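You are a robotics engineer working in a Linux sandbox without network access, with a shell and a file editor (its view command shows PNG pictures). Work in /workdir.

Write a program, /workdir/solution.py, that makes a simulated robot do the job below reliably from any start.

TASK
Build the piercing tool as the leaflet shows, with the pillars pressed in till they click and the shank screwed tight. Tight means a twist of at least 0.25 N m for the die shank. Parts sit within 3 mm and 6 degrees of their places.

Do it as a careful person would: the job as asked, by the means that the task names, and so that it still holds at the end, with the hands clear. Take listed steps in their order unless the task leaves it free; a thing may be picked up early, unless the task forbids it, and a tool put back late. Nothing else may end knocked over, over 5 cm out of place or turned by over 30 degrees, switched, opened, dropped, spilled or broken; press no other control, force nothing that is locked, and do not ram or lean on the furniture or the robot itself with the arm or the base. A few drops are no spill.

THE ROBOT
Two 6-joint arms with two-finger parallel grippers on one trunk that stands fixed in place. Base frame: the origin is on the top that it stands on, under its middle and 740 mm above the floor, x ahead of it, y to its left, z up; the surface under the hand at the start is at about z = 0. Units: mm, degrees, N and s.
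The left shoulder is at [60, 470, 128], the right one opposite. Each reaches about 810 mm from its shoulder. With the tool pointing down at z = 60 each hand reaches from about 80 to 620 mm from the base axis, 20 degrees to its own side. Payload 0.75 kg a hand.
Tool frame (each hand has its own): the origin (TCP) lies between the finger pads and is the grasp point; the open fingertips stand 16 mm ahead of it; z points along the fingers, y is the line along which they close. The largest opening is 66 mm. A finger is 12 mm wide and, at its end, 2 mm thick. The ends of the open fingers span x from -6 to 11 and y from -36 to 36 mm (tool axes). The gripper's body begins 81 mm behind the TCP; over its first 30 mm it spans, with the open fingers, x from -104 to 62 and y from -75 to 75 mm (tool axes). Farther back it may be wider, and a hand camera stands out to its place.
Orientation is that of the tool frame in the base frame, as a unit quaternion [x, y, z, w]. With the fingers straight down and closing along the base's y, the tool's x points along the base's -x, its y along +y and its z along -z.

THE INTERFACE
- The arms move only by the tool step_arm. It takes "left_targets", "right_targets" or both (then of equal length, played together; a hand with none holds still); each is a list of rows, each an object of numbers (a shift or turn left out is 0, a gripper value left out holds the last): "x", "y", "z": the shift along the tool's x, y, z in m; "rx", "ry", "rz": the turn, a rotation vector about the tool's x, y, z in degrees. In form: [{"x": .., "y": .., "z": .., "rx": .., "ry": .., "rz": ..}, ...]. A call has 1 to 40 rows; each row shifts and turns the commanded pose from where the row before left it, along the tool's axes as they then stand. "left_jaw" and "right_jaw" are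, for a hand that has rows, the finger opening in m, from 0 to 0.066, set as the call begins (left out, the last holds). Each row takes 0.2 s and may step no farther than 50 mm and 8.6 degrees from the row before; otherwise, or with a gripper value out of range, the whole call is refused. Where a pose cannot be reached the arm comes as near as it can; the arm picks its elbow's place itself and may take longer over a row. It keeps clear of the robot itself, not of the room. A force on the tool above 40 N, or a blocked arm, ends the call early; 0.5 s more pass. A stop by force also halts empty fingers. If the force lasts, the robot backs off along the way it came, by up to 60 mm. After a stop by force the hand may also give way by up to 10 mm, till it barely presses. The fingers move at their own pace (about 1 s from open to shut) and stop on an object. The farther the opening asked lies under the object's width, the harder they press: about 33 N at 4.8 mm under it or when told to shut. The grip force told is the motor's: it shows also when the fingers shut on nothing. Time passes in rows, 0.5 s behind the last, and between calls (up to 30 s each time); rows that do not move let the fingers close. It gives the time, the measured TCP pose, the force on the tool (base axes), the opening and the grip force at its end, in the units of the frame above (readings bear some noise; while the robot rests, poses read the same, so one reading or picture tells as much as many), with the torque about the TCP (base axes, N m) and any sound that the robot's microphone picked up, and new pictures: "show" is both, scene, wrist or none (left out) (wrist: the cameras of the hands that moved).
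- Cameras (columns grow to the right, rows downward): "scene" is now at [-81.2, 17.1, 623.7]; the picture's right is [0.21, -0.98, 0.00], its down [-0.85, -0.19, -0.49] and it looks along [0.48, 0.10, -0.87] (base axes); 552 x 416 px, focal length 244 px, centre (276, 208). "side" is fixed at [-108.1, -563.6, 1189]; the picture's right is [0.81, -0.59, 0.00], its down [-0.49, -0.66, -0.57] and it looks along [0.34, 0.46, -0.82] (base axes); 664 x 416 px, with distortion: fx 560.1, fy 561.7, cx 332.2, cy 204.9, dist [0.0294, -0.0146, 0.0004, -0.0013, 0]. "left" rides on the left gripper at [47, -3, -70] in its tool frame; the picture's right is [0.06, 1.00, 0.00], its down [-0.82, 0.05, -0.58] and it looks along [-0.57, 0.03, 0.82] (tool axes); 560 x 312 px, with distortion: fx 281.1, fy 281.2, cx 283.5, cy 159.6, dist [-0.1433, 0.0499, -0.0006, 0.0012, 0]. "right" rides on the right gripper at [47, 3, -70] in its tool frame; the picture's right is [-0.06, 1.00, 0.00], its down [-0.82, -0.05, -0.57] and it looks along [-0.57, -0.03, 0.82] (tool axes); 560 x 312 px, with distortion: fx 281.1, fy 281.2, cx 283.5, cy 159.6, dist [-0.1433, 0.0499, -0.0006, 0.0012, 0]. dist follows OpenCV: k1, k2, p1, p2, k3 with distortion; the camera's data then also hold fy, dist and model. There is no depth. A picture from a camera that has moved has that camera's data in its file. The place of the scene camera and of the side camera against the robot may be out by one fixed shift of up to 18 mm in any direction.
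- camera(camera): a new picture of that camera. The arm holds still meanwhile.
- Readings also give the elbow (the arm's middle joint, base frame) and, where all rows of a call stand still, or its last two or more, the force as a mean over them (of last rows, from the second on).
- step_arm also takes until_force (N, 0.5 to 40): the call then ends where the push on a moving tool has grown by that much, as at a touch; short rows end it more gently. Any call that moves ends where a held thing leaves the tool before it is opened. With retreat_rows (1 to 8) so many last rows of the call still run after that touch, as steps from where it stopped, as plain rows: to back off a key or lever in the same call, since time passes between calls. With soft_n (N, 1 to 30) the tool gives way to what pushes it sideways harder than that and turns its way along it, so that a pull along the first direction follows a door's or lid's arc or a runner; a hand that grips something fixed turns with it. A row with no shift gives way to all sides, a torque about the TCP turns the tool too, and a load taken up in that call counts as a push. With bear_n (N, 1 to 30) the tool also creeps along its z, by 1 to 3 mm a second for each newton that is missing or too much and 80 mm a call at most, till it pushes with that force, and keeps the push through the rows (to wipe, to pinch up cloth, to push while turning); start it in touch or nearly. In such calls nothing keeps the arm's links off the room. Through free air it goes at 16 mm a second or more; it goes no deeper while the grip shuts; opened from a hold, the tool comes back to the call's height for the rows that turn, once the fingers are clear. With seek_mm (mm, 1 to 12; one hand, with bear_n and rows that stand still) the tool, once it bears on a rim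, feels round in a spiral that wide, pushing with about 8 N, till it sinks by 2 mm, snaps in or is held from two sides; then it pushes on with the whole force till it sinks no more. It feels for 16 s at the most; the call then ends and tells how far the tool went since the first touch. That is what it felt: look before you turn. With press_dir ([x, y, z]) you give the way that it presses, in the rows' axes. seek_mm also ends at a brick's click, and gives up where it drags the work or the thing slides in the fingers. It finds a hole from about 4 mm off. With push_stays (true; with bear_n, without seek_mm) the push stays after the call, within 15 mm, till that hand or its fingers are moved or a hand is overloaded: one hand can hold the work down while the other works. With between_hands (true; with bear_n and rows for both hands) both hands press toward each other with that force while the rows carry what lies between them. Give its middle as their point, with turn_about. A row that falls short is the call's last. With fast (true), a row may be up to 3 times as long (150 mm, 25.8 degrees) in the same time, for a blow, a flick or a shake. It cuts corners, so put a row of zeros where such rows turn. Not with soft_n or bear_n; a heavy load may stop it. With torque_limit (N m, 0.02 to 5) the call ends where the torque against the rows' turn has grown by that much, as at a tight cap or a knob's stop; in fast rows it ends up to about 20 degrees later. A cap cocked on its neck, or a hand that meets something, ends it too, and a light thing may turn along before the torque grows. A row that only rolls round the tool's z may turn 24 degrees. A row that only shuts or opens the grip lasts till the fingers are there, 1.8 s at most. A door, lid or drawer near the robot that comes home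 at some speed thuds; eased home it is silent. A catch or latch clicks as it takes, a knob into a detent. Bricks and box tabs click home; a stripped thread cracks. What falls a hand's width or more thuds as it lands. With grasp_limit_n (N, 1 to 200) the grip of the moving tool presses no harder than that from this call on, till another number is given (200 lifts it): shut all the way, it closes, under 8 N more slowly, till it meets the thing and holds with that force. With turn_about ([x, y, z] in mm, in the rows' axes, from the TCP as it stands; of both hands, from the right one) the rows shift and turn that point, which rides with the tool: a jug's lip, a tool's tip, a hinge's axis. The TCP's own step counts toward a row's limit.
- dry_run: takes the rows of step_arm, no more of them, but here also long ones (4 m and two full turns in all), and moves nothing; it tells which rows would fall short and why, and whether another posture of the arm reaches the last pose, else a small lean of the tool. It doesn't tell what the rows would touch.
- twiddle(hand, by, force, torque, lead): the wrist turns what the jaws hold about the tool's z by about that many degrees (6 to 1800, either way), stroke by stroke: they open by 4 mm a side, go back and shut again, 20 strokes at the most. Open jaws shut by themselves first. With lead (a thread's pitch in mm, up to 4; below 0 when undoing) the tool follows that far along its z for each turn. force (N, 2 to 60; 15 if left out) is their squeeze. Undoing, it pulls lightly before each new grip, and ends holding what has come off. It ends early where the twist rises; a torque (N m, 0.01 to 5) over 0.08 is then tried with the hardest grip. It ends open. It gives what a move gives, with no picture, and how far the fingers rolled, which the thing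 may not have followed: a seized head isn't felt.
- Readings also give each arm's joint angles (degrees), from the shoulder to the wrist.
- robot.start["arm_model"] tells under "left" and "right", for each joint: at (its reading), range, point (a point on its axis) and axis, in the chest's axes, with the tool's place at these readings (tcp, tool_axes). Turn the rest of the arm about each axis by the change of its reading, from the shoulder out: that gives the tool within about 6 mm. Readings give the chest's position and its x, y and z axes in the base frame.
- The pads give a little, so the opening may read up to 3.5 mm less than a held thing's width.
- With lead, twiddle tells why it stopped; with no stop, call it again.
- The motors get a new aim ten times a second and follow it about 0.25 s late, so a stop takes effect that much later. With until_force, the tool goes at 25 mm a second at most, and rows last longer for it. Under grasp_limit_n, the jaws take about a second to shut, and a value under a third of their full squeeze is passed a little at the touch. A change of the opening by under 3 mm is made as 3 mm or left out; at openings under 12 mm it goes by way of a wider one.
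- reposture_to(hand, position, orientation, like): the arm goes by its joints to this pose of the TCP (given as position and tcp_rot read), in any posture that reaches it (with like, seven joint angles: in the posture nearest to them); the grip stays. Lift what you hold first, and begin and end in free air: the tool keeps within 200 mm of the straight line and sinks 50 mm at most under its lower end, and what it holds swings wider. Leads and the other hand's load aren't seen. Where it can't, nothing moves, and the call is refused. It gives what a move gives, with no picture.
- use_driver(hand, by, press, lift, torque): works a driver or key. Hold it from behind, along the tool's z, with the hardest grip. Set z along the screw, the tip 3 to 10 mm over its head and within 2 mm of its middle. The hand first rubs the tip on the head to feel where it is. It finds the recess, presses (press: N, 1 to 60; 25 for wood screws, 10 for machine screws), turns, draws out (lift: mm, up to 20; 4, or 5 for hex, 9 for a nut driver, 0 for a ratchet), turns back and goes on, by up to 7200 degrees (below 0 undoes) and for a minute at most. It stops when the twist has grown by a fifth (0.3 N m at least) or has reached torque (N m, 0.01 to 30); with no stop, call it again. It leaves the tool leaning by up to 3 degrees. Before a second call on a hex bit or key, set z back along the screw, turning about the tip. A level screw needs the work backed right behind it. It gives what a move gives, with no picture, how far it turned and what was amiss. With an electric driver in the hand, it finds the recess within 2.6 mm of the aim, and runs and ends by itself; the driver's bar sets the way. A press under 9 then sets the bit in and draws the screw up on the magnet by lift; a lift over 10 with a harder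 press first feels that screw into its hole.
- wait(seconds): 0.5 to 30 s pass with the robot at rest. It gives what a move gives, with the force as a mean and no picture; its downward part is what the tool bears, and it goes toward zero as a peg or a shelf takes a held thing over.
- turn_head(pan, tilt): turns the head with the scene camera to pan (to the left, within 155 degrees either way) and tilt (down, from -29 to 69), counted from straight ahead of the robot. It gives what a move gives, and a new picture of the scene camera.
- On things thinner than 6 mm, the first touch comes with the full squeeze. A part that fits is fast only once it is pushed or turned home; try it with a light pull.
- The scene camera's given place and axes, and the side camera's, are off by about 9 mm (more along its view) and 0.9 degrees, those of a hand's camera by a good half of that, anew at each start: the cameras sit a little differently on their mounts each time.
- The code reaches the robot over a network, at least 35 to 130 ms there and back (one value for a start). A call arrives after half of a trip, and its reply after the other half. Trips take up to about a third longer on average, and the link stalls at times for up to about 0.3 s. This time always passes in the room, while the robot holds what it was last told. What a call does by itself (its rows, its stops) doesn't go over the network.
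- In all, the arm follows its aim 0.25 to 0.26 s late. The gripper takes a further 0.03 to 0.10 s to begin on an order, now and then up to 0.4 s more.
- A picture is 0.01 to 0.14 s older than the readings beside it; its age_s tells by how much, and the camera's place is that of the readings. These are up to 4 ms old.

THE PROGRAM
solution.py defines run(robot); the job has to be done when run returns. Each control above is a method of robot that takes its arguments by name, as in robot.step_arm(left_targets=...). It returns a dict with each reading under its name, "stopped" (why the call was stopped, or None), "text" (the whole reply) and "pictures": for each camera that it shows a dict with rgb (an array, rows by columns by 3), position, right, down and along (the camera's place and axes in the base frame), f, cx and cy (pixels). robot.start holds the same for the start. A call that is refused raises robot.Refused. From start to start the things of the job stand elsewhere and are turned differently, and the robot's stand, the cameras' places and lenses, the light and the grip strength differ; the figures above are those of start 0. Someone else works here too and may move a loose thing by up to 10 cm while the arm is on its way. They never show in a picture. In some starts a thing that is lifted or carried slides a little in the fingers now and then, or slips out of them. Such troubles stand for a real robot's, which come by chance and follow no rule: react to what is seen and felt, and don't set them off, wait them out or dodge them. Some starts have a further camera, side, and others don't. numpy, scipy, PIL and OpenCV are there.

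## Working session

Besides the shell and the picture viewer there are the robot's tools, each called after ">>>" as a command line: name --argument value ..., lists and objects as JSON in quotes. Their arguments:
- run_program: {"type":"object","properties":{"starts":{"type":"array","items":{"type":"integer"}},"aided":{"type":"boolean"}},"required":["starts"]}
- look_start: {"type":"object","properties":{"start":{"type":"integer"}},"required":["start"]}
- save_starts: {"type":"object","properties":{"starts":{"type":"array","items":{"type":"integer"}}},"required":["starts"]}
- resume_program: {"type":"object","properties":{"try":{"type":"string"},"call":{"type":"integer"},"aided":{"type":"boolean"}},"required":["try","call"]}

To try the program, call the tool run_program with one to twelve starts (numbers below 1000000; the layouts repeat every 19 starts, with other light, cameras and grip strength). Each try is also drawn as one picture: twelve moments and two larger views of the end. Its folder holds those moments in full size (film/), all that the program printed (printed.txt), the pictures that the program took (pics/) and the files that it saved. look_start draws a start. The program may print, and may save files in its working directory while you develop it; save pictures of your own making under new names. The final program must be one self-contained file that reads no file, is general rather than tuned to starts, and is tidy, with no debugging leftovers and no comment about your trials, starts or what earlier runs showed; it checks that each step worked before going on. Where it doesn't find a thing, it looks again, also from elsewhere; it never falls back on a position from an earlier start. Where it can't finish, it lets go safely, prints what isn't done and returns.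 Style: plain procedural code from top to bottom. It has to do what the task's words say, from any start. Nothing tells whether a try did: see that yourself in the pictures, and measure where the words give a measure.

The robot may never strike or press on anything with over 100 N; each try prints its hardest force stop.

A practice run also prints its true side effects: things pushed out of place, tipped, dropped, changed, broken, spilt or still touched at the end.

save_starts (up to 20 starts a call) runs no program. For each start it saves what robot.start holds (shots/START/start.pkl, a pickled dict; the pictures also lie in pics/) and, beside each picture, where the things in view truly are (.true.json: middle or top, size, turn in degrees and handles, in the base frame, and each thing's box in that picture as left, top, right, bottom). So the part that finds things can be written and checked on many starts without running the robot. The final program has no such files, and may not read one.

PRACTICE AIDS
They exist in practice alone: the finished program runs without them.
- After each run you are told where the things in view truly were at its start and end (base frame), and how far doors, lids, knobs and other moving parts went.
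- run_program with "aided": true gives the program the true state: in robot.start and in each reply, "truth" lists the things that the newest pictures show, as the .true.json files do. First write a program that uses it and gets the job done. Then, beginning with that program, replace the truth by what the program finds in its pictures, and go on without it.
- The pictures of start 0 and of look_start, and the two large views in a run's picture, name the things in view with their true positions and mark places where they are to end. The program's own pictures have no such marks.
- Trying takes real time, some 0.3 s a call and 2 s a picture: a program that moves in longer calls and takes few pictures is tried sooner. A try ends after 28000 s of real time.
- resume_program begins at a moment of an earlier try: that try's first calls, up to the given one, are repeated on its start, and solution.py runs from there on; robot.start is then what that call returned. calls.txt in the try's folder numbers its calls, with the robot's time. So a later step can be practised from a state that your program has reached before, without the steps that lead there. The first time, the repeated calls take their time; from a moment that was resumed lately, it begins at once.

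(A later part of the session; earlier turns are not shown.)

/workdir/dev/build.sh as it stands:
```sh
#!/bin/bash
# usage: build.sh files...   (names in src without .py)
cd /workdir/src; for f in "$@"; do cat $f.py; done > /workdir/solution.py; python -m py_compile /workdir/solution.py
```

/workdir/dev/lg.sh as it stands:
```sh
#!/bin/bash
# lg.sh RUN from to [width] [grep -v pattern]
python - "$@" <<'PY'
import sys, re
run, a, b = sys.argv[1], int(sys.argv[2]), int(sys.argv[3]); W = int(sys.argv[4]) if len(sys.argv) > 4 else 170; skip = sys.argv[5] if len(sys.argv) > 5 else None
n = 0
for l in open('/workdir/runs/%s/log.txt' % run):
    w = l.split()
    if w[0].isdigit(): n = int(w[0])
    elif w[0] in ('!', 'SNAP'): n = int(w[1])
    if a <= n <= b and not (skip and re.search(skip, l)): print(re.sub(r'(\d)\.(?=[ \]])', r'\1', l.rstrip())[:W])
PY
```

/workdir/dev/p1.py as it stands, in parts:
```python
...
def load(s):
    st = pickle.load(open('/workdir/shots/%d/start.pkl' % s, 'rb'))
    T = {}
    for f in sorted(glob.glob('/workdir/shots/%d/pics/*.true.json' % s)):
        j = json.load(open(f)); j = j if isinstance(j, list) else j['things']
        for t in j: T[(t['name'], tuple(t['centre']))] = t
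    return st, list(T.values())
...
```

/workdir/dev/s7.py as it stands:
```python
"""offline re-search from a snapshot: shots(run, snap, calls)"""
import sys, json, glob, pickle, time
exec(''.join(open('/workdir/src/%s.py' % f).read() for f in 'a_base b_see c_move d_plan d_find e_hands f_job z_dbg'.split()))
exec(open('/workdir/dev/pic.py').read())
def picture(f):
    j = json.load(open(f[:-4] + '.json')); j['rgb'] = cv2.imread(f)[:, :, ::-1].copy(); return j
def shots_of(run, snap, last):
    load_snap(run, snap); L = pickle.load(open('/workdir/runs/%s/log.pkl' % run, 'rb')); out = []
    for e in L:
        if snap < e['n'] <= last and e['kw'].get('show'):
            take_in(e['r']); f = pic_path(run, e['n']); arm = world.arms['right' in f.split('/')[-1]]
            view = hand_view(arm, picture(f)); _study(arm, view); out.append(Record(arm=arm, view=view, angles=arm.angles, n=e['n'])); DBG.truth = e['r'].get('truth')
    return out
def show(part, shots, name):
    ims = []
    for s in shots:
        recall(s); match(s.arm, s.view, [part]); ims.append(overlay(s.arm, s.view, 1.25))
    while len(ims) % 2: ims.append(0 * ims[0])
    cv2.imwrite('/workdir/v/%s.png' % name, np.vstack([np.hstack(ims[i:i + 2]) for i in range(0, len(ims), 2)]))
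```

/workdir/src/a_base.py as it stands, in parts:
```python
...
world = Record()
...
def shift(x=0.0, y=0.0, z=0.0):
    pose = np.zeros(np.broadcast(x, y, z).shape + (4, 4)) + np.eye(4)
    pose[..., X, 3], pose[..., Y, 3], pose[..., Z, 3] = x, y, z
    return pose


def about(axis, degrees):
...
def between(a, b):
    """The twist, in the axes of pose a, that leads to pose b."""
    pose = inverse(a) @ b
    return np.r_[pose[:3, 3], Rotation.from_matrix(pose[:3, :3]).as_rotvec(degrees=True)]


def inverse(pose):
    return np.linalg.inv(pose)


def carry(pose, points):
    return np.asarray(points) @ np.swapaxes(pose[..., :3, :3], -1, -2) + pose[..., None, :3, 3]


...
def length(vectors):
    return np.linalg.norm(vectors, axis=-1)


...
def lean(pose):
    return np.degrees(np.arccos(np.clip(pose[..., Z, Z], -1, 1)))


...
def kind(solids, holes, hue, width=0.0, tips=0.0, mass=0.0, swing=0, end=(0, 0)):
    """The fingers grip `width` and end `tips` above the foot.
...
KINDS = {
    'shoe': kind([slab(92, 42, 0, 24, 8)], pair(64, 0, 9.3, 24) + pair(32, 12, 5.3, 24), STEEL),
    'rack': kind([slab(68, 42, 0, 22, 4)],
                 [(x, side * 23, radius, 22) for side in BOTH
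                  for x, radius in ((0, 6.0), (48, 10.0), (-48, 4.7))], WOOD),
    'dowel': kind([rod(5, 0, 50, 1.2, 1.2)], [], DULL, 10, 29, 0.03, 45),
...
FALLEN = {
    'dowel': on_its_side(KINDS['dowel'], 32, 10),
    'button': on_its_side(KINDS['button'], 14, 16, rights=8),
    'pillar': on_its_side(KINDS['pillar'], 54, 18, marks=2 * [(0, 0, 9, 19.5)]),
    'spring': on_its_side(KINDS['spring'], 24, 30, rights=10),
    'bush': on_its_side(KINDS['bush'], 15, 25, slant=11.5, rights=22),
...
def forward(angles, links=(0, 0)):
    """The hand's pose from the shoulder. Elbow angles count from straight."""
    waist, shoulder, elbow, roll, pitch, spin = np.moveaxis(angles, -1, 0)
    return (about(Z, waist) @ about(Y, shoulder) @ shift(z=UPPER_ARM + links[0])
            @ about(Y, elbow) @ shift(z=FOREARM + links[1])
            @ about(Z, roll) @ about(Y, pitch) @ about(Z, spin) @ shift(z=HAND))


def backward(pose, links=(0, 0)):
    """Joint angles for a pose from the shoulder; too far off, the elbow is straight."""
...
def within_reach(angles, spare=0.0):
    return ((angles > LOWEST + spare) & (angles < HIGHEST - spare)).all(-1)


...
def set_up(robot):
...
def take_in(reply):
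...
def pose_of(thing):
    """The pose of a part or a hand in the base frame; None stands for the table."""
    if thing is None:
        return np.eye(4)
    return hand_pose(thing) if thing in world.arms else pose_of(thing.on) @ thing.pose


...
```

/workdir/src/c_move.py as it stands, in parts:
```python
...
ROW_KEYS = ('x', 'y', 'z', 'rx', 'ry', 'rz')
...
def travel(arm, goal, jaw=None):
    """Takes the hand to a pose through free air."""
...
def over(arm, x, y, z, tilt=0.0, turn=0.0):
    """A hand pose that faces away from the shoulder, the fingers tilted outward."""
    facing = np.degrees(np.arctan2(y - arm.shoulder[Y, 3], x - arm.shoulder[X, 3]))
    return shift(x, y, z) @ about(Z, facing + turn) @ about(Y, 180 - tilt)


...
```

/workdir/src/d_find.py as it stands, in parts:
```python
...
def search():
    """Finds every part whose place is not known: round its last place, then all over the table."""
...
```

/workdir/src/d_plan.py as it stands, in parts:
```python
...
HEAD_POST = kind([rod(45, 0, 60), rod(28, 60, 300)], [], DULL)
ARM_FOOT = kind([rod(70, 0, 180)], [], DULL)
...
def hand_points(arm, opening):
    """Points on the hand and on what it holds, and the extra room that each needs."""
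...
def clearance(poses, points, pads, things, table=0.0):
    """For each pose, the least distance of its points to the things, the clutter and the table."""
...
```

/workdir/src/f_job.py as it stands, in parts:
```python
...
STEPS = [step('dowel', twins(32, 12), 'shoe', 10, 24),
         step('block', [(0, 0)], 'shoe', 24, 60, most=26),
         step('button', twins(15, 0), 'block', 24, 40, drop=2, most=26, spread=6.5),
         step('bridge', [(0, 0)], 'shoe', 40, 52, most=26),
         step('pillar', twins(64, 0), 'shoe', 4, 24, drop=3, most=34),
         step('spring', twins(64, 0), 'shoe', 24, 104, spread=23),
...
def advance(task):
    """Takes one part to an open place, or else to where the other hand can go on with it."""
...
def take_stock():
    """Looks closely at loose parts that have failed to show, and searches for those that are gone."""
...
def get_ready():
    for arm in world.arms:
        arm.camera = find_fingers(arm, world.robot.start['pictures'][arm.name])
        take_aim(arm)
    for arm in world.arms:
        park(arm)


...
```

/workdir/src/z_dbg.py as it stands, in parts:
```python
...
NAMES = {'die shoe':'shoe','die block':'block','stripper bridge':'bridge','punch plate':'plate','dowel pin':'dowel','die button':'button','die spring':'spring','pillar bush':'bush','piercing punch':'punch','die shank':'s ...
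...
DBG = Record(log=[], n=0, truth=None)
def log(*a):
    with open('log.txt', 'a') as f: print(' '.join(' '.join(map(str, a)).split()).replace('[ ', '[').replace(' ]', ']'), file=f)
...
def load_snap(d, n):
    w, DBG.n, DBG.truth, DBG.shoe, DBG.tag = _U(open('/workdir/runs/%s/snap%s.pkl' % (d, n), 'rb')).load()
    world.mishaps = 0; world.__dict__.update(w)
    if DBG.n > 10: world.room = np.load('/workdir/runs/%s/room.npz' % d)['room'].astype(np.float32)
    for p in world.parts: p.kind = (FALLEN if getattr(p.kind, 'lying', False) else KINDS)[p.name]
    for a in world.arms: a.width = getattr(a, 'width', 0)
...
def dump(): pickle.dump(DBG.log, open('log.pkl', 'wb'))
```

View /workdir/v/a.png

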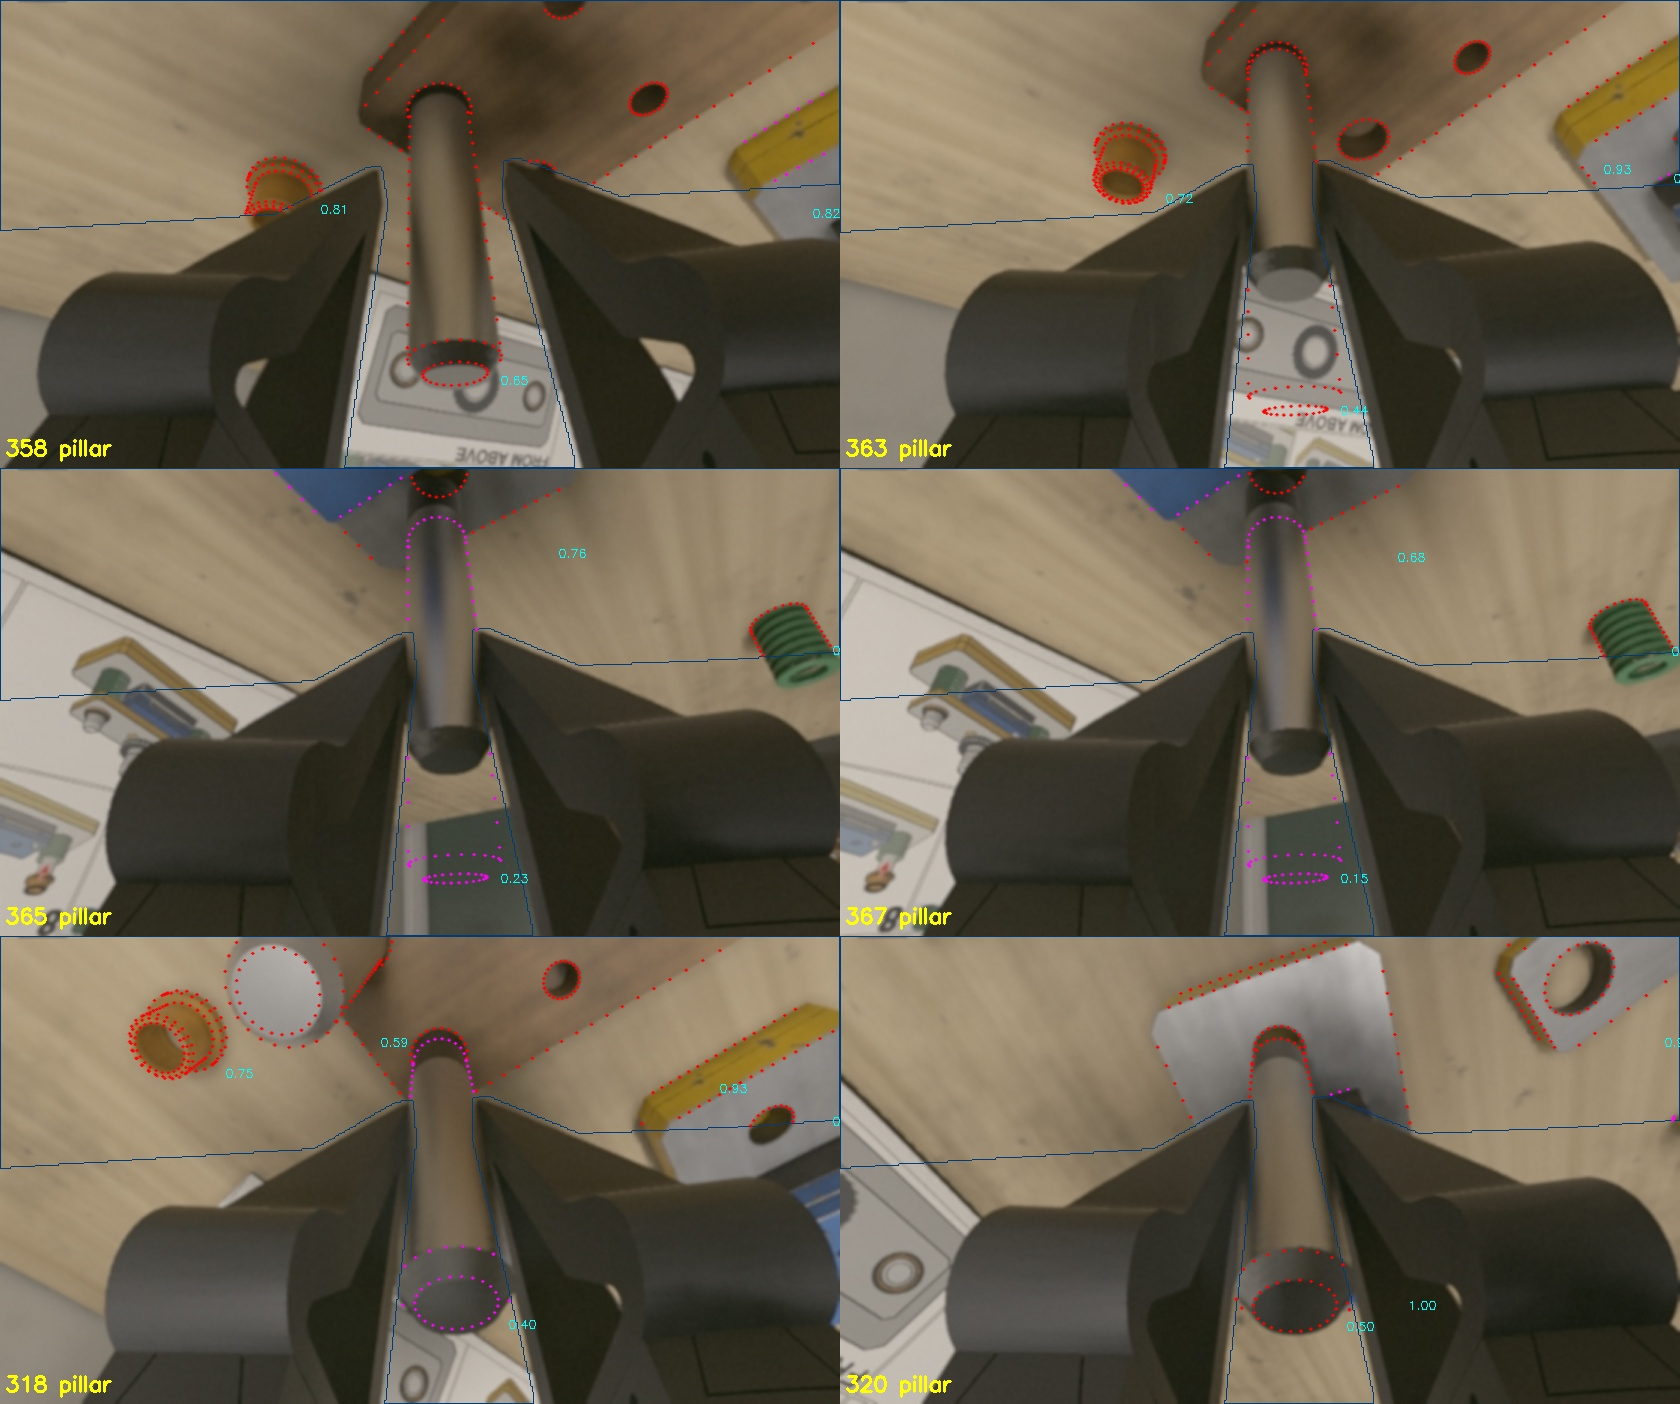

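```bash
cd /workdir && dev/lg.sh 026_start120 336 364 150; dev/lg.sh 026_start120 482 499 150
```

```text
336 LOOK l [-0.1 -0 0.4 -0 -0.1 0] shoe:0.93/1.3/0.5 plate:0.99/0.6/0.2 block:0.63/0.5/0.2 bridge:0.91/0.7/0.9 spring:0.82/0.5/0.5 dowel:0.80/0.4/0.2 
seat bridge [-0.1 0.14 40.55] err [-0.1 0.2 -0.2] z 40 tilt 0/0.3 yaw 0.0/-0.3
SNAP 336 pillar
==== pillar right 8 0.5 relay t 713.4
337 l n25 [318 430 261] miss [-2 -0.3 0.9] F [-0 -0 -2] w 65.7
338 r n15 [398 -194 166] miss [1.5 -0.6 -0.8] F [-3 -0 -1] w 57.6
339 LOOK r [0.2 0.3 0.3 0.2 -0 0.2] rack:0.94/1.6/0.9 shank:0.74/0.5/0.2 spring:0.77/0.3/0.3 bush:0.62/0.3/0.5 punch:0.75/0.3/0.3 pillar:0.62/0.7/1.1 
340 r n4 [399 -191 137] miss [0.2 -0.7 1.5] F [0 -0 1] w 31.5
341 LOOK r [-0.1 -0 -0 0 -0 -0.1] rack:0.95/0.7/0.6 punch:0.75/0.4/0.1 pillar:0.66/0.7/0.4 pillar:0.61/0.8/0.3
342 r n13 [402 -182 71] miss [-0.2 -1 0.8] F [1 -1 1] w 31.5
343 LOOK r [-0.1 0.1 -0.3 0.1 -0.1 0.1] rack:0.89/1.5/0.6 punch:0.48/0.5/0.9 pillar:0.76/1.0/0.2 pillar:0.54/1.6/0.8
344 r n5 [401 -181 64] miss [-0.3 0.1 -0.3] F [-0 -1 1] w 31.5
346 r n6 [400 -181 76] miss [-0.4 0.7 -0.2] F [-0 -1 -4] w 17.1 push -1.0
347 r n5 [402 -180 91] miss [0.9 0.8 3.6] F [-0 0 -4] w 17.1 push -1.0
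348 LOOK r [-0 -0.1 -0.1 0 -0 -0] ? rack:0.87/1.1/0.5 pillar:0.25/7.2/1.2
349 r n31 [170 46 86] miss [4.6 1.6 14.2] F [0 0 14] w 17.1
350 LOOK r [-0.3 0 0.1 -0.2 -0 -0.1] err [-90.6 315.2 20.7] z 0 tilt 3/5.0 spring:0.70/1.5/0.3 punch:0.86/1.9/0.7 pillar:0.58/17.0/2.9
351 r n10 [168 45 86] miss [3.1 2.6 16.5] F [1 0 10] w 17.1
352 r n12 [169 53 85] miss [6.5 0.2 20.1] F [-1 -1 19] w 17.1 push 0.0
353 r n12 [172 64 83] miss [8.4 0.3 18] F [-0 0 16] w 17.1 push 0.5
354 r n11 [174 74 79] miss [6.7 -0.4 14.7] F [2 1 14] w 17.1 push 1.0
355 r n9 [177 82 76] miss [5.3 -0.9 10.7] F [2 0 12] w 17.1 push 1.5
356 r n7 [179 88 71] miss [4.6 -0.8 6.4] F [3 0 10] w 17.1 push 2.0
358 r n10 [175 63 114] miss [-2.9 -2.3 -13.5] F [1 -0 -2] w 27.0
359 LOOK r [0 -0.7 0.3 0.1 -0 -0.1] shoe:0.84/0.7/0.3 block:0.53/0.5/0.7 bridge:0.67/0.5/2.0 shank:0.74/0.8/1.3 spring:0.70/0.3/0.6 pillar:0.39/3.8/1.
SNAP 359 pillar
==== pillar left 0 0.4 t 783.8
360 r n25 [320 -429 257] miss [0 0.8 -3.4] F [2 1 1] w 27.0
361 l n19 [183 84 159] miss [2.2 2.3 -1.9] F [-3 -0 -1] w 57.6
362 LOOK l [0 -0.3 -0 -0 0 0] rack:0.99/0.5/0.2 plate:0.99/1.2/0.2 shank:0.94/0.5/0.5 spring:0.95/0.5/0.4 bush:0.87/0.3/0.8 pillar:0.17/4.9/1.6
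TROUBLE the pillar does not show where it was
SNAP 362 pillar
DOUBT pillar
363 l n15 [130 114 106] miss [0.4 0 -1.4] F [3 0 -0] w 65.7
364 LOOK l [0.1 0.1 -0.1 0.1 0 0] shoe:0.96/1.4/0.3 rack:1.00/0.4/0.7 plate:0.93/1.2/0.9 block:0.78/0.6/0.9 bridge:0.79/0.6/0.6 shank:0.97/0.2/0.5 spr
482 r n6 [395 -133 74] miss [1.2 0.3 -2.2] F [0 -0 -4] w 17.1 push -1.0
483 r n6 [395 -134 85] miss [0.8 -0.2 -1.2] F [0 -0 -3] w 17.1 push -1.0
484 r n2 [394 -134 86] miss [0.8 0.5 -0.5] F [4 0 -2] w 17.1 push -1.0
485 LOOK r [0.4 -0.2 0.1 0 0 -0] err [-647.7 443.7 0.4] z 29 tilt 0/0.6 rack:0.83/0.8/1.9 pillar:0.51/8.6/0.4
486 r n19 [211 10 89] miss [6.7 2.3 18.2] F [0 -0 17] w 17.1
487 LOOK r [-0.3 -0.3 0.3 0 0 -0.2] ? block:0.92/1.4/0.3 bridge:0.53/0.9/0.2 bush:0.79/1.4/1.0 punch:0.79/0.7/0.8 pillar:0.26/1.8/1.1
488 r n16 [211 11 85] miss [7.5 1.8 23.8] F [1 1 22] w 17.1
489 r n16 [214 23 81] miss [9.1 0.7 24.4] F [1 0 21] w 17.1 push 0.0
490 r n14 [217 35 76] miss [9 1.1 19.8] F [3 -0 19] w 17.1 push 0.5
491 r n11 [220 46 71] miss [7.9 0.6 14] F [5 0 15] w 17.1 push 1.0
492 r n8 [220 47 51] miss [-1.4 -0.1 -5.5] F [-2 0 4] w 17.1 push 1.5
494 r n10 [219 43 101] miss [-2.8 -1.5 -12.9] F [-0 0 -1] w 27.0
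495 LOOK r [0.1 0.2 0.2 -0 0 0] shoe:0.94/1.2/0.4 block:0.88/0.4/0.3 bridge:0.52/0.4/0.6 shank:0.87/0.8/0.3 bush:0.76/0.7/0.3 punch:0.83/0.6/1.5 pilla
SNAP 495 pillar
==== pillar left 0 0.4 t 1137.9
496 r n31 [320 -430 254] miss [0.5 0.3 -5.6] F [2 0 1] w 27.0
497 l n20 [224 43 159] miss [-0.6 4 -1.8] F [-4 0 -1] w 57.9
498 LOOK l [-0.4 -0.4 -0.1 0 0 -0] rack:0.98/0.6/1.3 plate:0.92/1.3/0.6 shank:0.95/0.5/1.4 spring:0.97/0.5/1.2 bush:0.85/0.3/1.0 punch:0.97/0.3/0.6 pi
TROUBLE the pillar does not show where it was
SNAP 498 pillar
DOUBT pillar
499 l n15 [170 66 107] miss [0.8 0.5 -0.6] F [4 0 -0] w 66.0
```

```bash
cd /workdir && python - <<'E'
import pickle
L=pickle.load(open('/workdir/runs/026_start120/log.pkl','rb'))
for e in L:
    if 346<=e['n']<=362 or 484<=e['n']<=498:
        t=[(x['centre'],x['foot_top_z'],x['tilt']) for x in e['r'].get('truth') or [] if x['name']=='guide pillar' and x['centre'][0]<330]
        print(e['n'], e['r']['time'], e['r']['right_grip_width'], t, e['r'].get('heard',''))
E
cat dev/pic.py
```

```text
346 750.4 17.1 [] 
347 752.2 17.1 [] 
348 752.9 17.1 [] 
349 760.6 17.1 [] 
350 761.4 17.1 [([170.0, 44.0, 50.0], [0.0, 101.0], 3)] 
351 764.5 17.1 [([169.0, 44.0, 50.0], [0.0, 101.0], 2)] 
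352 767.7 17.1 [([170.0, 49.0, 51.0], [-1.0, 102.0], 8)] 
353 770.8 17.1 [([172.0, 58.0, 50.0], [-1.0, 101.0], 18)] 
354 773.8 17.1 [([174.0, 64.0, 48.0], [-2.0, 99.0], 26)] 
355 776.4 17.1 [([176.0, 70.0, 46.0], [-3.0, 95.0], 33)] 
356 778.8 17.1 [([177.0, 74.0, 43.0], [-3.0, 90.0], 40)] 
357 780.1 27.0 [([183.0, 93.0, 9.0], [-3.0, 22.0], 90)] 
358 783.1 27.0 [([183.0, 93.0, 9.0], [-3.0, 22.0], 90)] 
359 783.8 27.0 [([183.0, 93.0, 9.0], [-3.0, 22.0], 90)] 
360 799.9 27.0 [([183.0, 93.0, 9.0], [-3.0, 22.0], 90)] 
361 804.9 27.0 [([183.0, 93.0, 9.0], [-3.0, 22.0], 90)] 
362 805.6 27.0 [([183.0, 93.0, 9.0], [-3.0, 22.0], 90)] 
484 1109.1 17.1 [] 
485 1109.9 17.1 [([256.0, 179.0, 54.0], [4.0, 104.0], 0)] 
486 1115.1 17.1 [([211.0, 8.0, 51.0], [0.0, 101.0], 5), ([256.0, 179.0, 54.0], [4.0, 104.0], 0)] 
487 1115.9 17.1 [([211.0, 8.0, 51.0], [0.0, 101.0], 5), ([256.0, 179.0, 54.0], [4.0, 104.0], 0)] 
488 1120.1 17.1 [([211.0, 8.0, 51.0], [0.0, 101.0], 5), ([256.0, 179.0, 54.0], [4.0, 104.0], 0)] 
489 1124.1 17.1 [([213.0, 17.0, 50.0], [-1.0, 102.0], 15), ([256.0, 179.0, 54.0], [4.0, 104.0], 0)] 
490 1127.7 17.1 [([215.0, 26.0, 48.0], [-2.0, 99.0], 26), ([256.0, 179.0, 54.0], [4.0, 104.0], 0)] 
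491 1130.7 17.1 [([217.0, 34.0, 45.0], [-3.0, 92.0], 37), ([256.0, 179.0, 54.0], [4.0, 104.0], 0)] 
492 1133.0 17.1 [([216.0, 29.0, 32.0], [-4.0, 68.0], 60), ([256.0, 179.0, 54.0], [4.0, 104.0], 0)] 
493 1134.4 27.0 [([217.0, 35.0, 9.0], [-3.0, 22.0], 90), ([256.0, 179.0, 54.0], [4.0, 104.0], 0)] 
494 1137.2 27.0 [([217.0, 35.0, 9.0], [-3.0, 22.0], 90), ([256.0, 179.0, 54.0], [4.0, 104.0], 0)] 
495 1137.9 27.0 [([217.0, 35.0, 9.0], [-3.0, 22.0], 90), ([256.0, 179.0, 54.0], [4.0, 104.0], 0)] 
496 1146.8 27.0 [([217.0, 35.0, 9.0], [-3.0, 22.0], 90), ([256.0, 179.0, 54.0], [4.0, 104.0], 0)] 
497 1152.0 27.0 [([217.0, 35.0, 9.0], [-3.0, 22.0], 90), ([256.0, 179.0, 54.0], [4.0, 104.0], 0)] 
498 1152.7 27.0 [([217.0, 35.0, 9.0], [-3.0, 22.0], 90), ([256.0, 179.0, 54.0], [4.0, 104.0], 0)] 
import glob, re, cv2, numpy as np
def pic_path(run, n):
    O = sorted(int(re.search(r'o(\d+)', p.split('/')[-1]).group(1)) for p in glob.glob('/workdir/runs/%s/o*.jpg' % run))
    P = sorted((p for p in glob.glob('/workdir/runs/%s/pics/*.png' % run) if int(p.split('/')[-1].split('_')[0]) > 0), key=lambda p: int(p.split('/')[-1].split('_')[0]))
    assert len(O) == len(P), (len(O), len(P))
    return P[O.index(n)]
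def g(run, n, box=(0, 0, 560, 312), s=1.0):
    a = cv2.imread(pic_path(run, n))[box[1]:box[3], box[0]:box[2]]
    a = (255 * (a / 255.) ** 0.7).astype(np.uint8)
    return cv2.resize(a, None, fx=s, fy=s, interpolation=cv2.INTER_CUBIC)
```

```bash
cd /workdir && cp -r src src_026 && cat > dev/replay.py <<'E'
"""replays logged runs segment by segment and dumps every look at a held part"""
import sys, json, glob, pickle, time, os, re
SRC = sys.argv[1]
exec(''.join(open('/workdir/%s/%s.py' % (SRC, f)).read() for f in 'a_base b_see c_move d_plan d_find e_hands f_job z_dbg'.split()))
exec(open('/workdir/dev/pic.py').read())
drive, study = _drive, _study
def log(*a): pass
def snapshot(*a): pass
class Off(Exception): pass
class Refused(Exception): pass
class Fake:
    Refused = Refused
    def __init__(s, run, L, n, P): s.run, s.L, s.n, s.P = run, L, n, P
    def __getattr__(s, name):
        def call(**kw):
            s.n += 1; e = s.L.get(s.n)
            if e is None or e['call'] != name or e['kw'].get('show') != kw.get('show') or set(e['kw']) != set(kw): raise Off(s.n)
            r = dict(e['r'])
            if r.get('truth'): DBG.truth = r['truth']
            if kw.get('show'):
                f = s.P[s.n]; j = json.load(open(f[:-4] + '.json')); j['rgb'] = cv2.imread(f)[:, :, ::-1].copy()
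                r['pictures'] = {'right' if 'right' in f.split('/')[-1] else 'left': j}; s.f = f
            return r
        return call
OUT = []
_slipped = slipped_fit
def slipped_fit(view, part, pose, doubt, others):
    arm = part.on; c = carry(pose_of(part), [(0, 0, part.kind.height / 2)])[0]
    T = [t for t in world.reply.get('truth') or [] if NAMES.get(t['name']) == part.name and length((np.array(t['centre']) - c)[:2]) < 25]
    kinds = {id(k): (n, k.lying) for D in (KINDS, FALLEN) for n, k in D.items()}
    OUT.append(dict(run=world.robot.run, n=world.robot.n, f=world.robot.f, name=part.name, lying=part.kind.lying, camera=arm.camera, opening=arm.opening, held=part.pose, pose=pose, doubt=doubt,
                    others=[(kinds[id(k)], p) for k, p in others], slide=(c[2] - T[0]['centre'][2]) if T else None, tilt=(T[0]['tilt'], lean(pose_of(part))) if T else None, z=pose_of(part)[2, 3]))
    return _slipped(view, part, pose, doubt, others)
def locate(*a): raise Off('search')
def inspect(*a): raise Off('done')
os.makedirs('/workdir/dev/held', exist_ok=True); os.chdir('/tmp')
for run in sys.argv[2:]:
    L = {e['n']: e for e in pickle.load(open('/workdir/runs/%s/log.pkl' % run, 'rb'))}
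    O = sorted(int(re.search(r'o(\d+)', p.split('/')[-1]).group(1)) for p in glob.glob('/workdir/runs/%s/o*.jpg' % run))
    P = dict(zip(O, sorted((p for p in glob.glob('/workdir/runs/%s/pics/*.png' % run) if int(p.split('/')[-1].split('_')[0]) > 0), key=lambda p: int(p.split('/')[-1].split('_')[0]))))
    OUT.clear(); ends = []
    for n in sorted(int(re.search(r'snap(\d+)', p).group(1)) for p in glob.glob('/workdir/runs/%s/snap*.pkl' % run)):
        if n < 20: continue
        load_snap(run, n)
        if DBG.tag == 'screw': continue
        world.robot = Fake(run, L, n, P); world.failures = (Trouble, Refused); sounds = list(world.sounds); take_in(L[n]['r']); world.sounds = sounds
        try: take_stock(); advance([t for t in STEPS if t.name == DBG.tag][0])
        except (Off, Trouble) as e: ends.append('%d:%s' % (n, str(e)[:8]))
    pickle.dump(OUT, open('/workdir/dev/held/%s.pkl' % run, 'wb')); print(run, len(OUT), ' '.join(ends), flush=True)
E
(OMP_NUM_THREADS=1 nohup python dev/replay.py src_026 026_start119 026_start120 026_start121 026_start122 026_start124 026_start125 026_start126 026_start127 026_start128 026_start129 026_start130 > /tmp/replay.out 2>&1 &) ; 
cat > src/t6.py <<'E'

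def _run(robot):
    set_up(robot); get_ready()
    arm = world.arms[0]; travel(arm, over(arm, 330, 470, 230))
    rng = np.random.default_rng(int(abs(robot.start['left_position'][0]) * 10)); out = []
    while len(out) < 500:
        post = len(out) % 3 == 2
        a, r = rng.uniform(-125, 30), rng.uniform(90, 230)
        x, y = 60 + r * np.cos(np.radians(a)), 470 + r * np.sin(np.radians(a))
        if post:
            a, r = rng.uniform(0, 90), rng.uniform(30, 130); x, y = r * np.cos(np.radians(a)), r * np.sin(np.radians(a))
        goal = shift(x, y, rng.uniform(15, 200) if rng.random() < 0.5 else rng.uniform(15, 40)) @ about(Z, rng.uniform(0, 360)) @ about(Y, 180 - rng.uniform(-15, 45))
        q = backward(inverse(arm.shoulder) @ goal)
        away = goal[:3, 3] - ([0, 0, 0] if post else arm.shoulder[:3, 3]); away[2] = 0; away *= 130 / length(away)
        q0 = backward(inverse(arm.shoulder) @ shift(*away) @ goal)
        if not (within_reach(q, 0) and within_reach(q0, 0)): continue
        qs = list(np.linspace(arm.aim, q0, 9)) + list(backward(inverse(arm.shoulder) @ shift(*(np.linspace(1, 0, 27)[1:, None] * away).T) @ goal))
        poses = forward(np.array(qs))
        rows = [dict(zip(ROW_KEYS, (between(a, b) / [1000, 1000, 1000, 1, 1, 1]).tolist())) for a, b in zip(poses, poses[1:])]
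        try: r = robot.robot.dry_run(left_targets=rows)
        except robot.Refused as e: r = {'text': 'REFUSED ' + str(e)}
        out.append((np.array(qs), r['text'], post))
    pickle.dump(out, open('dry.pkl', 'wb'))
E
dev/build.sh a_base b_see c_move d_plan d_find e_hands f_job z_dbg t1 t6; sleep 100; cat /tmp/replay.out
```

```text
026_start119 29 66:done 102:done 130:done 161:the butt 168:done 275:done 303:done 352:done 398:search 531:no hand  533:no hand  535:no hand 
```

>>> run_program --starts '[0]'

```text
start 0: the program ran to its end; ended at 40 s after 505 calls; force stops 0; side effects: none; picture: runs/027_start0/film.png
truly, at the start (base frame, mm): die shoe middle [358.0, 71.0, 12.0], turned -94.0 degrees; die block middle [142.0, 210.0, 8.0], turned -36.0 degrees; stripper bridge middle [462.0, 282.0, 9.0], turned -111.0 degrees; punch plate middle [204.0, -118.0, 17.0], turned 91.0 degrees; dowel pin middle [354.0, -63.0, 31.0], turned -93.0 degrees; die button middle [375.0, 265.0, 11.0], turned -149.0 degrees; die spring middle [250.0, 112.0, 20.0], turned -110.0 degrees; pillar bush middle [469.0, -263.0, 12.0], turned 47.0 degrees; piercing punch middle [259.0, -99.0, 19.0], turned 97.0 degrees; dowel pin middle [352.0, -109.0, 31.0], turned -93.0 degrees; die button middle [402.0, -205.0, 11.0], turned -166.0 degrees; die spring middle [238.0, 202.0, 20.0], turned 84.0 degrees; pillar bush middle [483.0, 6.0, 12.0], turned 105.0 degrees; piercing punch middle [499.0, 104.0, 19.0], turned -38.0 degrees; die shank middle [228.0, 466.0, 21.0], turned -21.0 degrees; guide pillar middle [402.0, -65.0, 56.0], turned -93.0 degrees
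truly, at the end (base frame, mm): die shoe middle [358.0, 71.0, 12.0], turned -94.0 degrees; die block middle [142.0, 210.0, 8.0], turned -36.0 degrees; stripper bridge middle [462.0, 282.0, 9.0], turned -111.0 degrees; punch plate middle [204.0, -118.0, 17.0], turned 91.0 degrees; dowel pin middle [354.0, -63.0, 31.0], turned -93.0 degrees; die button middle [375.0, 265.0, 11.0], turned -149.0 degrees; die spring middle [250.0, 112.0, 20.0], turned -110.0 degrees; pillar bush middle [469.0, -263.0, 12.0], turned 47.0 degrees; piercing punch middle [259.0, -99.0, 19.0], turned 97.0 degrees; dowel pin middle [352.0, -109.0, 31.0], turned -93.0 degrees; die button middle [402.0, -205.0, 11.0], turned -166.0 degrees; die spring middle [238.0, 202.0, 20.0], turned 84.0 degrees; pillar bush middle [483.0, 6.0, 12.0], turned 105.0 degrees; piercing punch middle [499.0, 104.0, 19.0], turned -38.0 degrees; die shank middle [228.0, 466.0, 21.0], turned -21.0 degrees; guide pillar middle [402.0, -65.0, 56.0], turned -93.0 degrees
```

```bash
cd /workdir && dev/build.sh a_base b_see c_move d_plan d_find e_hands f_job z_dbg t1; python - <<'E'
import pickle, re, collections
D=pickle.load(open('/workdir/runs/027_start0/dry.pkl','rb'))
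for d in D[:5]: print(d[2], d[1][:600], '\n')
print(collections.Counter(re.sub(r'[\d.]+','#',d[1])[:130] for d in D).most_common(12))
E
cat /tmp/replay.out
```

```text
False every row is in reach 

False left hand would fall short: row 23, 24, 25, 26, 27, 28, 29, 30, 31, 32, 33, 34 (row 23: the arm would meet the robot's body; short by 8.0 mm and 0.0 degrees; no clear posture reaches the last pose from here) 

True every row is in reach 

False every row is in reach 

False every row is in reach 

[('every row is in reach', 309), ("left hand would fall short: row #, #, #, # (row #: the arm would meet the robot's body; short by # mm and # degrees; no clear post", 20), ("left hand would fall short: row # (row #: the arm would meet the robot's body; short by # mm and # degrees; no clear posture reach", 19), ("left hand would fall short: row #, # (row #: the arm would meet the robot's body; short by # mm and # degrees; no clear posture re", 17), ("left hand would fall short: row #, #, #, #, #, #, # (row #: the arm would meet the robot's body; short by # mm and # degrees; no c", 17), ("left hand would fall short: row #, #, #, #, #, # (row #: the arm would meet the robot's body; short by # mm and # degrees; no clea", 14), ("left hand would fall short: row #, #, #, #, # (row #: the arm would meet the robot's body; short by # mm and # degrees; no clear p", 14), ("left hand would fall short: row #, #, #, #, #, #, #, #, #, #, #, # (row #: the arm would meet the robot's body; short by # mm and ", 12), ("left hand would fall short: row #, #, #, #, #, #, #, #, #, # (row #: the arm would meet the robot's body; short by # mm and # degr", 12), ("left hand would fall short: row #, #, # (row #: the arm would meet the robot's body; short by # mm and # degrees; no clear posture", 12), ("left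 hand would fall short: row #, #, #, #, #, #, #, # (row #: the arm would meet the robot's body; short by # mm and # degrees; n", 11), ("left hand would fall short: row #, #, #, #, #, #, #, #, #, #, #, #, #, # (row #: the arm would meet the robot's body; short by # m", 11)]
026_start119 29 66:done 102:done 130:done 161:the butt 168:done 275:done 303:done 352:done 398:search 531:no hand  533:no hand  535:no hand 
026_start120 87 59:done 122:done 152:done 187:done 252:done 305:done 359:the pill 362:done 403:404 422:done 495:the pill 498:done 538:search 575:no hand  599:the pill 615:search 648:no hand  653:done 696:done 740:done 772:done 806:done 856:done 891:done 974:done 1006:done 1050:done
```

```bash
cd /workdir && cat > dev/s22.py <<'E'
exec(open('/workdir/dev/s7.py').read())
import re
world.room=None
D=pickle.load(open('/workdir/runs/027_start0/dry.pkl','rb'))
S=shift(60,470,128)
B=[];FREE=[]
for qs,t,post in D:
    P=S@forward(qs)
    m=re.search(r"\(row (\d+): the arm would meet the robot's body; short by ([\d.]+) mm and ([\d.]+)",t)
    if 'every row' in t: FREE.append((P[-1],post,qs[-1]))
    elif m and int(m[1])>8:
        k=int(m[1]); d=P[k][:3,3]-P[k-1][:3,3]; B.append((shift(*(-d/length(d)*float(m[2])))@P[k],post,qs[k],float(m[3])))
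    else: print(t[-200:])
pts,pads=hand_points(None,66)
if __name__=='__main__':
  for post,th in ((0,[(ARM_FOOT,shift(60,470))]),(1,[(HEAD_POST,shift(-5,0))])):
    b=np.array([p for p,q,_,_ in B if q==post]); f=np.array([p for p,q,_ in FREE if q==post])
    print(post,len(b),len(f))
    if len(b): cb=clearance(b,pts,pads,th,-100); print(np.sort(cb).round(0))
    cf=clearance(f,pts,pads,th,-100); print('free',np.sort(cf).round(0)[:30])
E
python dev/s22.py
```

```text
0 96 238
[-43. -40. -29. -29. -29. -29. -26. -18. -17. -16. -16. -11. -10.  -9.  -6.  -6.  -6.  -1.  -1.   0.   2.   3.   5.   5.   6.   8.   8.   9.  11.  11.  12.  13.  13.  13.  14.  14.  14.  14.  15.
  15.  16.  16.  16.  17.  17.  17.  18.  18.  18.  18.  18.  18.  19.  19.  20.  20.  20.  20.  21.  21.  22.  23.  23.  24.  24.  24.  25.  25.  25.  25.  26.  26.  26.  27.  27.  27.  27.  27.
  28.  28.  28.  28.  29.  30.  31.  32.  33.  33.  35.  36.  37.  37.  37.  38.  39.  40.]
free [-26. -24. -23. -21. -20. -19. -15. -15. -15. -13. -11. -10.  -9.  -9.  -6.  -5.  -5.  -4.  -4.  -4.  -3.  -3.  -2.  -0.  -0.   0.   1.   2.   3.   3.]
1 95 71
[-33. -29. -29. -29. -29. -28. -28. -28. -28. -27. -26. -26. -26. -26. -25. -25. -25. -24. -24. -24. -24. -24. -23. -22. -22. -22. -21. -21. -21. -21. -21. -20. -20. -20. -20. -20. -19. -18. -18.
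 -17. -17. -17. -17. -16. -16. -16. -15. -15. -14. -14. -12. -11. -11. -11.  -9.  -7.  -6.  -6.  -5.  -5.  -4.  -4.  -2.  -2.  -2.  -1.   0.   1.   1.   2.   2.   2.   2.   2.   3.   4.   4.   4.
   5.   5.   6.   7.   7.   7.   8.   8.   8.   8.   8.   8.  11.  11.  13.  15.  15.]
free [-32. -30. -29. -28. -28. -28. -27. -27. -27. -25. -24. -24. -24. -24. -22. -20. -19. -19. -18. -18. -17. -17. -17. -14. -12. -12. -12. -11. -11. -11.]
```

```bash
cd /workdir && cat > dev/s23.py <<'E'
__name__='x'
exec(open('/workdir/dev/s22.py').read())
from scipy.optimize import least_squares
rng=np.random.default_rng(0)
def dist(P,sp,body):
    c=carry(P,sp[:,:3])
    x,y,top,r=body
    return (np.hypot(np.hypot(c[...,0]-x,c[...,1]-y),np.maximum(c[...,2]-top,0))-r-sp[:,3]).min(-1)
for post,body0 in ((1,[-5,0,700,25]),(0,[60,470,80,90])):
  b=np.array([p for p,q,_,_ in B if q==post]); f=np.array([p for p,q,_ in FREE if q==post])
  for K in (1,2,3,4):
    best=None
    for t in range(8):
        sp=np.c_[rng.normal(0,30,(K,2)),rng.uniform(-200,0,K),np.full(K,40.)]
        def res(v):
            sp,body=v[:-4].reshape(K,4),v[-4:]
            return np.r_[dist(b,sp,body),np.minimum(dist(f,sp,body),0),0.05*(body-body0)]
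        r=least_squares(res,np.r_[sp.ravel(),body0],loss='soft_l1',f_scale=3,max_nfev=80)
        if best is None or r.cost<best.cost: best=r
    print(post,K,round(best.cost),best.x[:-4].reshape(K,4).round().tolist(),best.x[-4:].round(),np.percentile(best.fun[:len(b)],[0,10,90,100]).round())
E
python dev/s23.py;  cat /tmp/replay.out | cut -c1-100
```

```text
1 1 3669 [[-0.0, 3.0, -48.0, 22.0]] [ 41.  47. 700.  25.] [-40. -18.  25.  48.]
1 2 2822 [[11.0, 2.0, -58.0, 15.0], [-56.0, -5.0, -53.0, -3.0]] [ 43.  51. 700.  25.] [-35. -15.  17.  52.]
1 3 2338 [[-59.0, -0.0, -211.0, 1.0], [2.0, -58.0, -8.0, 2.0], [3.0, 18.0, -29.0, 27.0]] [ 25.  36. 700.  25.] [-25.  -8.  18.  38.]
1 4 1866 [[-18.0, -15.0, 10.0, 18.0], [24.0, -60.0, -55.0, 16.0], [12.0, 18.0, -44.0, 30.0], [-45.0, 4.0, -179.0, 18.0]] [ 38.  49. 700.   4.] [-18.  -6.  15.  45.]
0 1 1702 [[-2.0, -0.0, -76.0, 85.0]] [ 75. 464.  39.  90.] [-24. -10.  12.  26.]
0 2 720 [[-1.0, 39.0, -53.0, 60.0], [-3.0, -31.0, -70.0, 70.0]] [ 59. 474.  47.  90.] [-11.  -6.   5.  19.]
0 3 650 [[-3.0, -31.0, -69.0, 71.0], [2.0, 42.0, -37.0, 53.0], [-10.0, 37.0, -97.0, 72.0]] [ 59. 474.  45.  90.] [-11.  -6.   5.  18.]
0 4 619 [[55.0, -7.0, -197.0, 35.0], [-4.0, -28.0, -96.0, 82.0], [-1.0, 39.0, -52.0, 60.0], [-0.0, -39.0, -34.0, 49.0]] [ 60. 474.  44.  90.] [-11.  -6.   6.  13.]
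026_start119 29 66:done 102:done 130:done 161:the butt 168:done 275:done 303:done 352:done 398:searc
026_start120 87 59:done 122:done 152:done 187:done 252:done 305:done 359:the pill 362:done 403:404 4
026_start121 106 66:done 110:done 158:done 209:done 240:done 270:done 333:done 381:done 415:done 453
```

```bash
cd /workdir && cat > dev/s24.py <<'E'
__name__='x'
exec(open('/workdir/dev/s22.py').read())
b=[(p,q) for p,post,q,_ in B if post]
b.sort(key=lambda t:np.hypot(*t[0][:2,3]))
for p,q in b[::2]:
    o=(inverse(p)@[0,0,p[2,3]+60,1])[:3]
    print(p[:3,3].round(), 'wrist',(p[:3,3]-200*p[:3,2]).round(),'post in tool',o.round(), 'tilt %.0f'%(180-lean(p)))
E
python dev/s24.py
```

```text
[ 35.   2. 155.] wrist [ 45.  -9. 355.] post in tool [ 25. -28. -58.] tilt 4
[45. 31. 26.] wrist [164.  87. 176.] post in tool [-80.   8. -10.] tilt 41
[59. 15. 23.] wrist [149.  73. 193.] post in tool [-81. -20. -20.] tilt 32
[23. 64. 40.] wrist [ 22.  84. 239.] post in tool [-69. -26. -53.] tilt 6
[69. 12. 33.] wrist [176.  85. 186.] post in tool [-88. -28.  -4.] tilt 40
[  5.  71. 195.] wrist [ 21.  60. 394.] post in tool [-31. -61. -63.] tilt 6
[  5.  74. 176.] wrist [-101.  127.  337.] post in tool [-59. -68. -31.] tilt 36
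[60. 49. 83.] wrist [ 80.  39. 282.] post in tool [ 39. -70. -56.] tilt 6
[20. 77. 23.] wrist [ 23. 145. 211.] post in tool [-93. -16. -30.] tilt 20
[ 52.  61. 109.] wrist [-19.  68. 296.] post in tool [ 21. -66. -72.] tilt 21
[20. 80. 23.] wrist [-42. 184. 182.] post in tool [-83. -57. -12.] tilt 37
[74. 38. 23.] wrist [159.   8. 202.] post in tool [-78.  60. -28.] tilt 27
[ 3. 89. 30.] wrist [ 14.  55. 226.] post in tool [ 71.  31. -74.] tilt 11
[ 73.  55. 183.] wrist [ 52.  48. 382.] post in tool [-80.  27. -70.] tilt 7
[37. 84. 59.] wrist [ 32.  84. 259.] post in tool [-43.  81. -61.] tilt 1
[11. 94. 16.] wrist [ 39. 123. 213.] post in tool [-86.  58. -44.] tilt 11
[13. 95. 32.] wrist [-86. 158. 194.] post in tool [-67. -87. -25.] tilt 36
[35. 90. 36.] wrist [ 82.  98. 230.] post in tool [ 63. -83. -46.] tilt 14
[71. 66. 19.] wrist [ 62.  65. 219.] post in tool [-72.  62. -63.] tilt 3
[85. 49. 30.] wrist [166. -11. 203.] post in tool [-64.  90. -32.] tilt 30
[79. 62. 18.] wrist [ 70. 133. 205.] post in tool [-70. -85. -37.] tilt 21
[70. 73. 22.] wrist [112.  63. 217.] post in tool [-62.  87. -48.] tilt 12
[51. 89. 32.] wrist [116.  57. 218.] post in tool [-28. 103. -53.] tilt 21
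[37. 96. 25.] wrist [-58. 152. 192.] post in tool [ -47. -102.  -41.] tilt 33
[102.  20.  34.] wrist [120.  23. 233.] post in tool [-109.    1.  -50.] tilt 5
[52. 91. 26.] wrist [ 66.  91. 226.] post in tool [ 58. -89. -56.] tilt 4
[102.  27.  22.] wrist [ 62.  49. 217.] post in tool [ 60. -73. -76.] tilt 13
[46. 96. 17.] wrist [-62. 164. 171.] post in tool [ -48. -106.  -38.] tilt 40
[107.  18.  27.] wrist [ 68.  50. 220.] post in tool [-54.  81. -76.] tilt 15
[ 20. 107.  65.] wrist [ 23. 125. 264.] post in tool [-114.   -5.  -50.] tilt 5
[103.  36.  37.] wrist [  9.  44. 213.] post in tool [  60.  -45. -100.] tilt 28
[94. 59. 25.] wrist [ 39.  -5. 206.] post in tool [  71.   32. -100.] tilt 25
[ 41. 105.  28.] wrist [113.  56. 209.] post in tool [ -3. 110. -65.] tilt 26
[59. 96. 18.] wrist [ 54.  98. 218.] post in tool [-29. 109. -61.] tilt 2
[ 51. 102.  21.] wrist [ 69.  78. 218.] post in tool [ 41. 102. -67.] tilt 9
[ 55. 100.  19.] wrist [ 23. 102. 217.] post in tool [  39. -103.  -67.] tilt 9
[115.   5.  30.] wrist [ 12.  52. 195.] post in tool [  51.  -52. -108.] tilt 34
[113.  35. 104.] wrist [ -7. -35. 248.] post in tool [  41.   27. -123.] tilt 44
[85. 84. 28.] wrist [ 30.  43. 216.] post in tool [ 90. -17. -97.] tilt 20
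[115.  40.  36.] wrist [103.  39. 235.] post in tool [-113.   35.  -67.] tilt 3
[77. 95. 17.] wrist [ 76.  95. 217.] post in tool [-115.   41.  -60.] tilt 0
[126.   5.  19.] wrist [ 55.  67. 196.] post in tool [ 52. -87. -96.] tilt 28
[97. 85. 41.] wrist [ 11.  30. 212.] post in tool [  79.  -19. -117.] tilt 31
[128.  32.  21.] wrist [ 10.  49. 182.] post in tool [  62.  -50. -121.] tilt 37
[ 91. 109.  35.] wrist [ 54.  85. 230.] post in tool [-119.   43.  -89.] tilt 13
[ 19. 147.  18.] wrist [ 18. 120. 216.] post in tool [-138.  -13.  -79.] tilt 8
[106. 114.  22.] wrist [ 30.  -1. 167.] post in tool [  70.   26. -149.] tilt 43
[ 80. 141.  39.] wrist [-16.  38. 181.] post in tool [  69.  -38. -153.] tilt 45
```

```bash
cd /workdir && cat > dev/s23.py <<'E'
__name__='x'
exec(open('/workdir/dev/s22.py').read())
from scipy.optimize import least_squares
rng=np.random.default_rng(0)
def dist(P,sp,bodies):
    c=carry(P,sp[:,:3])
    return np.min([(np.hypot(np.hypot(c[...,0]-x,c[...,1]-y),np.maximum(c[...,2]-top,0))-r-sp[:,3]).min(-1) for x,y,top,r in bodies],0)
b=np.array([p for p,q,_,_ in B]); f=np.array([p for p,q,_ in FREE]); isp=np.array([q for p,q,_,_ in B])
body0=np.array([[60,470,50,90],[0,0,40,45],[0,0,700,20.]])
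for K in (3,4,5,6):
    best=None
    for t in range(6):
        sp=np.r_[[[0,40,-60,40],[0,-40,-60,40],[0,0,-180,40]],np.c_[rng.normal(0,30,(K-3,2)),rng.uniform(-150,0,K-3),np.full(K-3,30.)]]
        def res(v):
            sp,body=v[:-12].reshape(K,4),v[-12:].reshape(3,4)
            return np.r_[dist(b,sp,body),np.minimum(dist(f,sp,body),0),0.03*(body-body0).ravel()]
        r=least_squares(res,np.r_[sp.ravel(),body0.ravel()],loss='soft_l1',f_scale=3,max_nfev=60)
        if best is None or r.cost<best.cost: best=r
    e=best.fun[:len(b)]
    print(K,round(best.cost),best.x[:-12].reshape(K,4).round().tolist(),best.x[-12:].round(),np.percentile(e[isp],[0,10,90,100]).round(),np.percentile(e[~isp],[0,10,90,100]).round())
E
python dev/s23.py
```

```text
3 1964 [[-1.0, 31.0, -57.0, 52.0], [-2.0, -29.0, -53.0, 50.0], [-79.0, 3.0, -259.0, 50.0]] [ 60. 474.  42. 105.  -3.  -4.   2.  64.   4.  15. 700. -16.] [-23.  -7.  11.  29.] [-12.  -6.   7.  19.]
4 1773 [[-0.0, 34.0, -52.0, 54.0], [-1.0, -29.0, -53.0, 56.0], [25.0, 23.0, -207.0, 33.0], [-102.0, -6.0, -149.0, 44.0]] [ 60. 474.  41. 100.  -4.  -5.  10.  55. -34.   5. 700.  -0.] [-32.  -7.   7.  29.] [-12.  -7.   7.  19.]
5 1527 [[-6.0, 14.0, -104.0, 65.0], [-1.0, -33.0, -55.0, 40.0], [-71.0, 1.0, -234.0, 47.0], [2.0, -40.0, 14.0, 2.0], [2.0, 38.0, -36.0, 30.0]] [ 60. 473.  38. 116.   0.  -2.  22.  58.   7.  30. 700. -21.] [-18.  -5.   5.  35.] [-11.  -6.   7.  14.]
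6 1455 [[-2.0, 34.0, -75.0, 53.0], [-1.0, -29.0, -55.0, 50.0], [2.0, 13.0, -191.0, 43.0], [-97.0, 6.0, -138.0, 37.0], [2.0, 38.0, -30.0, 34.0], [4.0, -36.0, 43.0, -8.0]] [ 61. 474.  38. 108.  -3.  -2.  25.  51. -14.  13. 700.  -9.] [-14.  -7.   7.  21.] [-12.  -6.   6.  16.]
```

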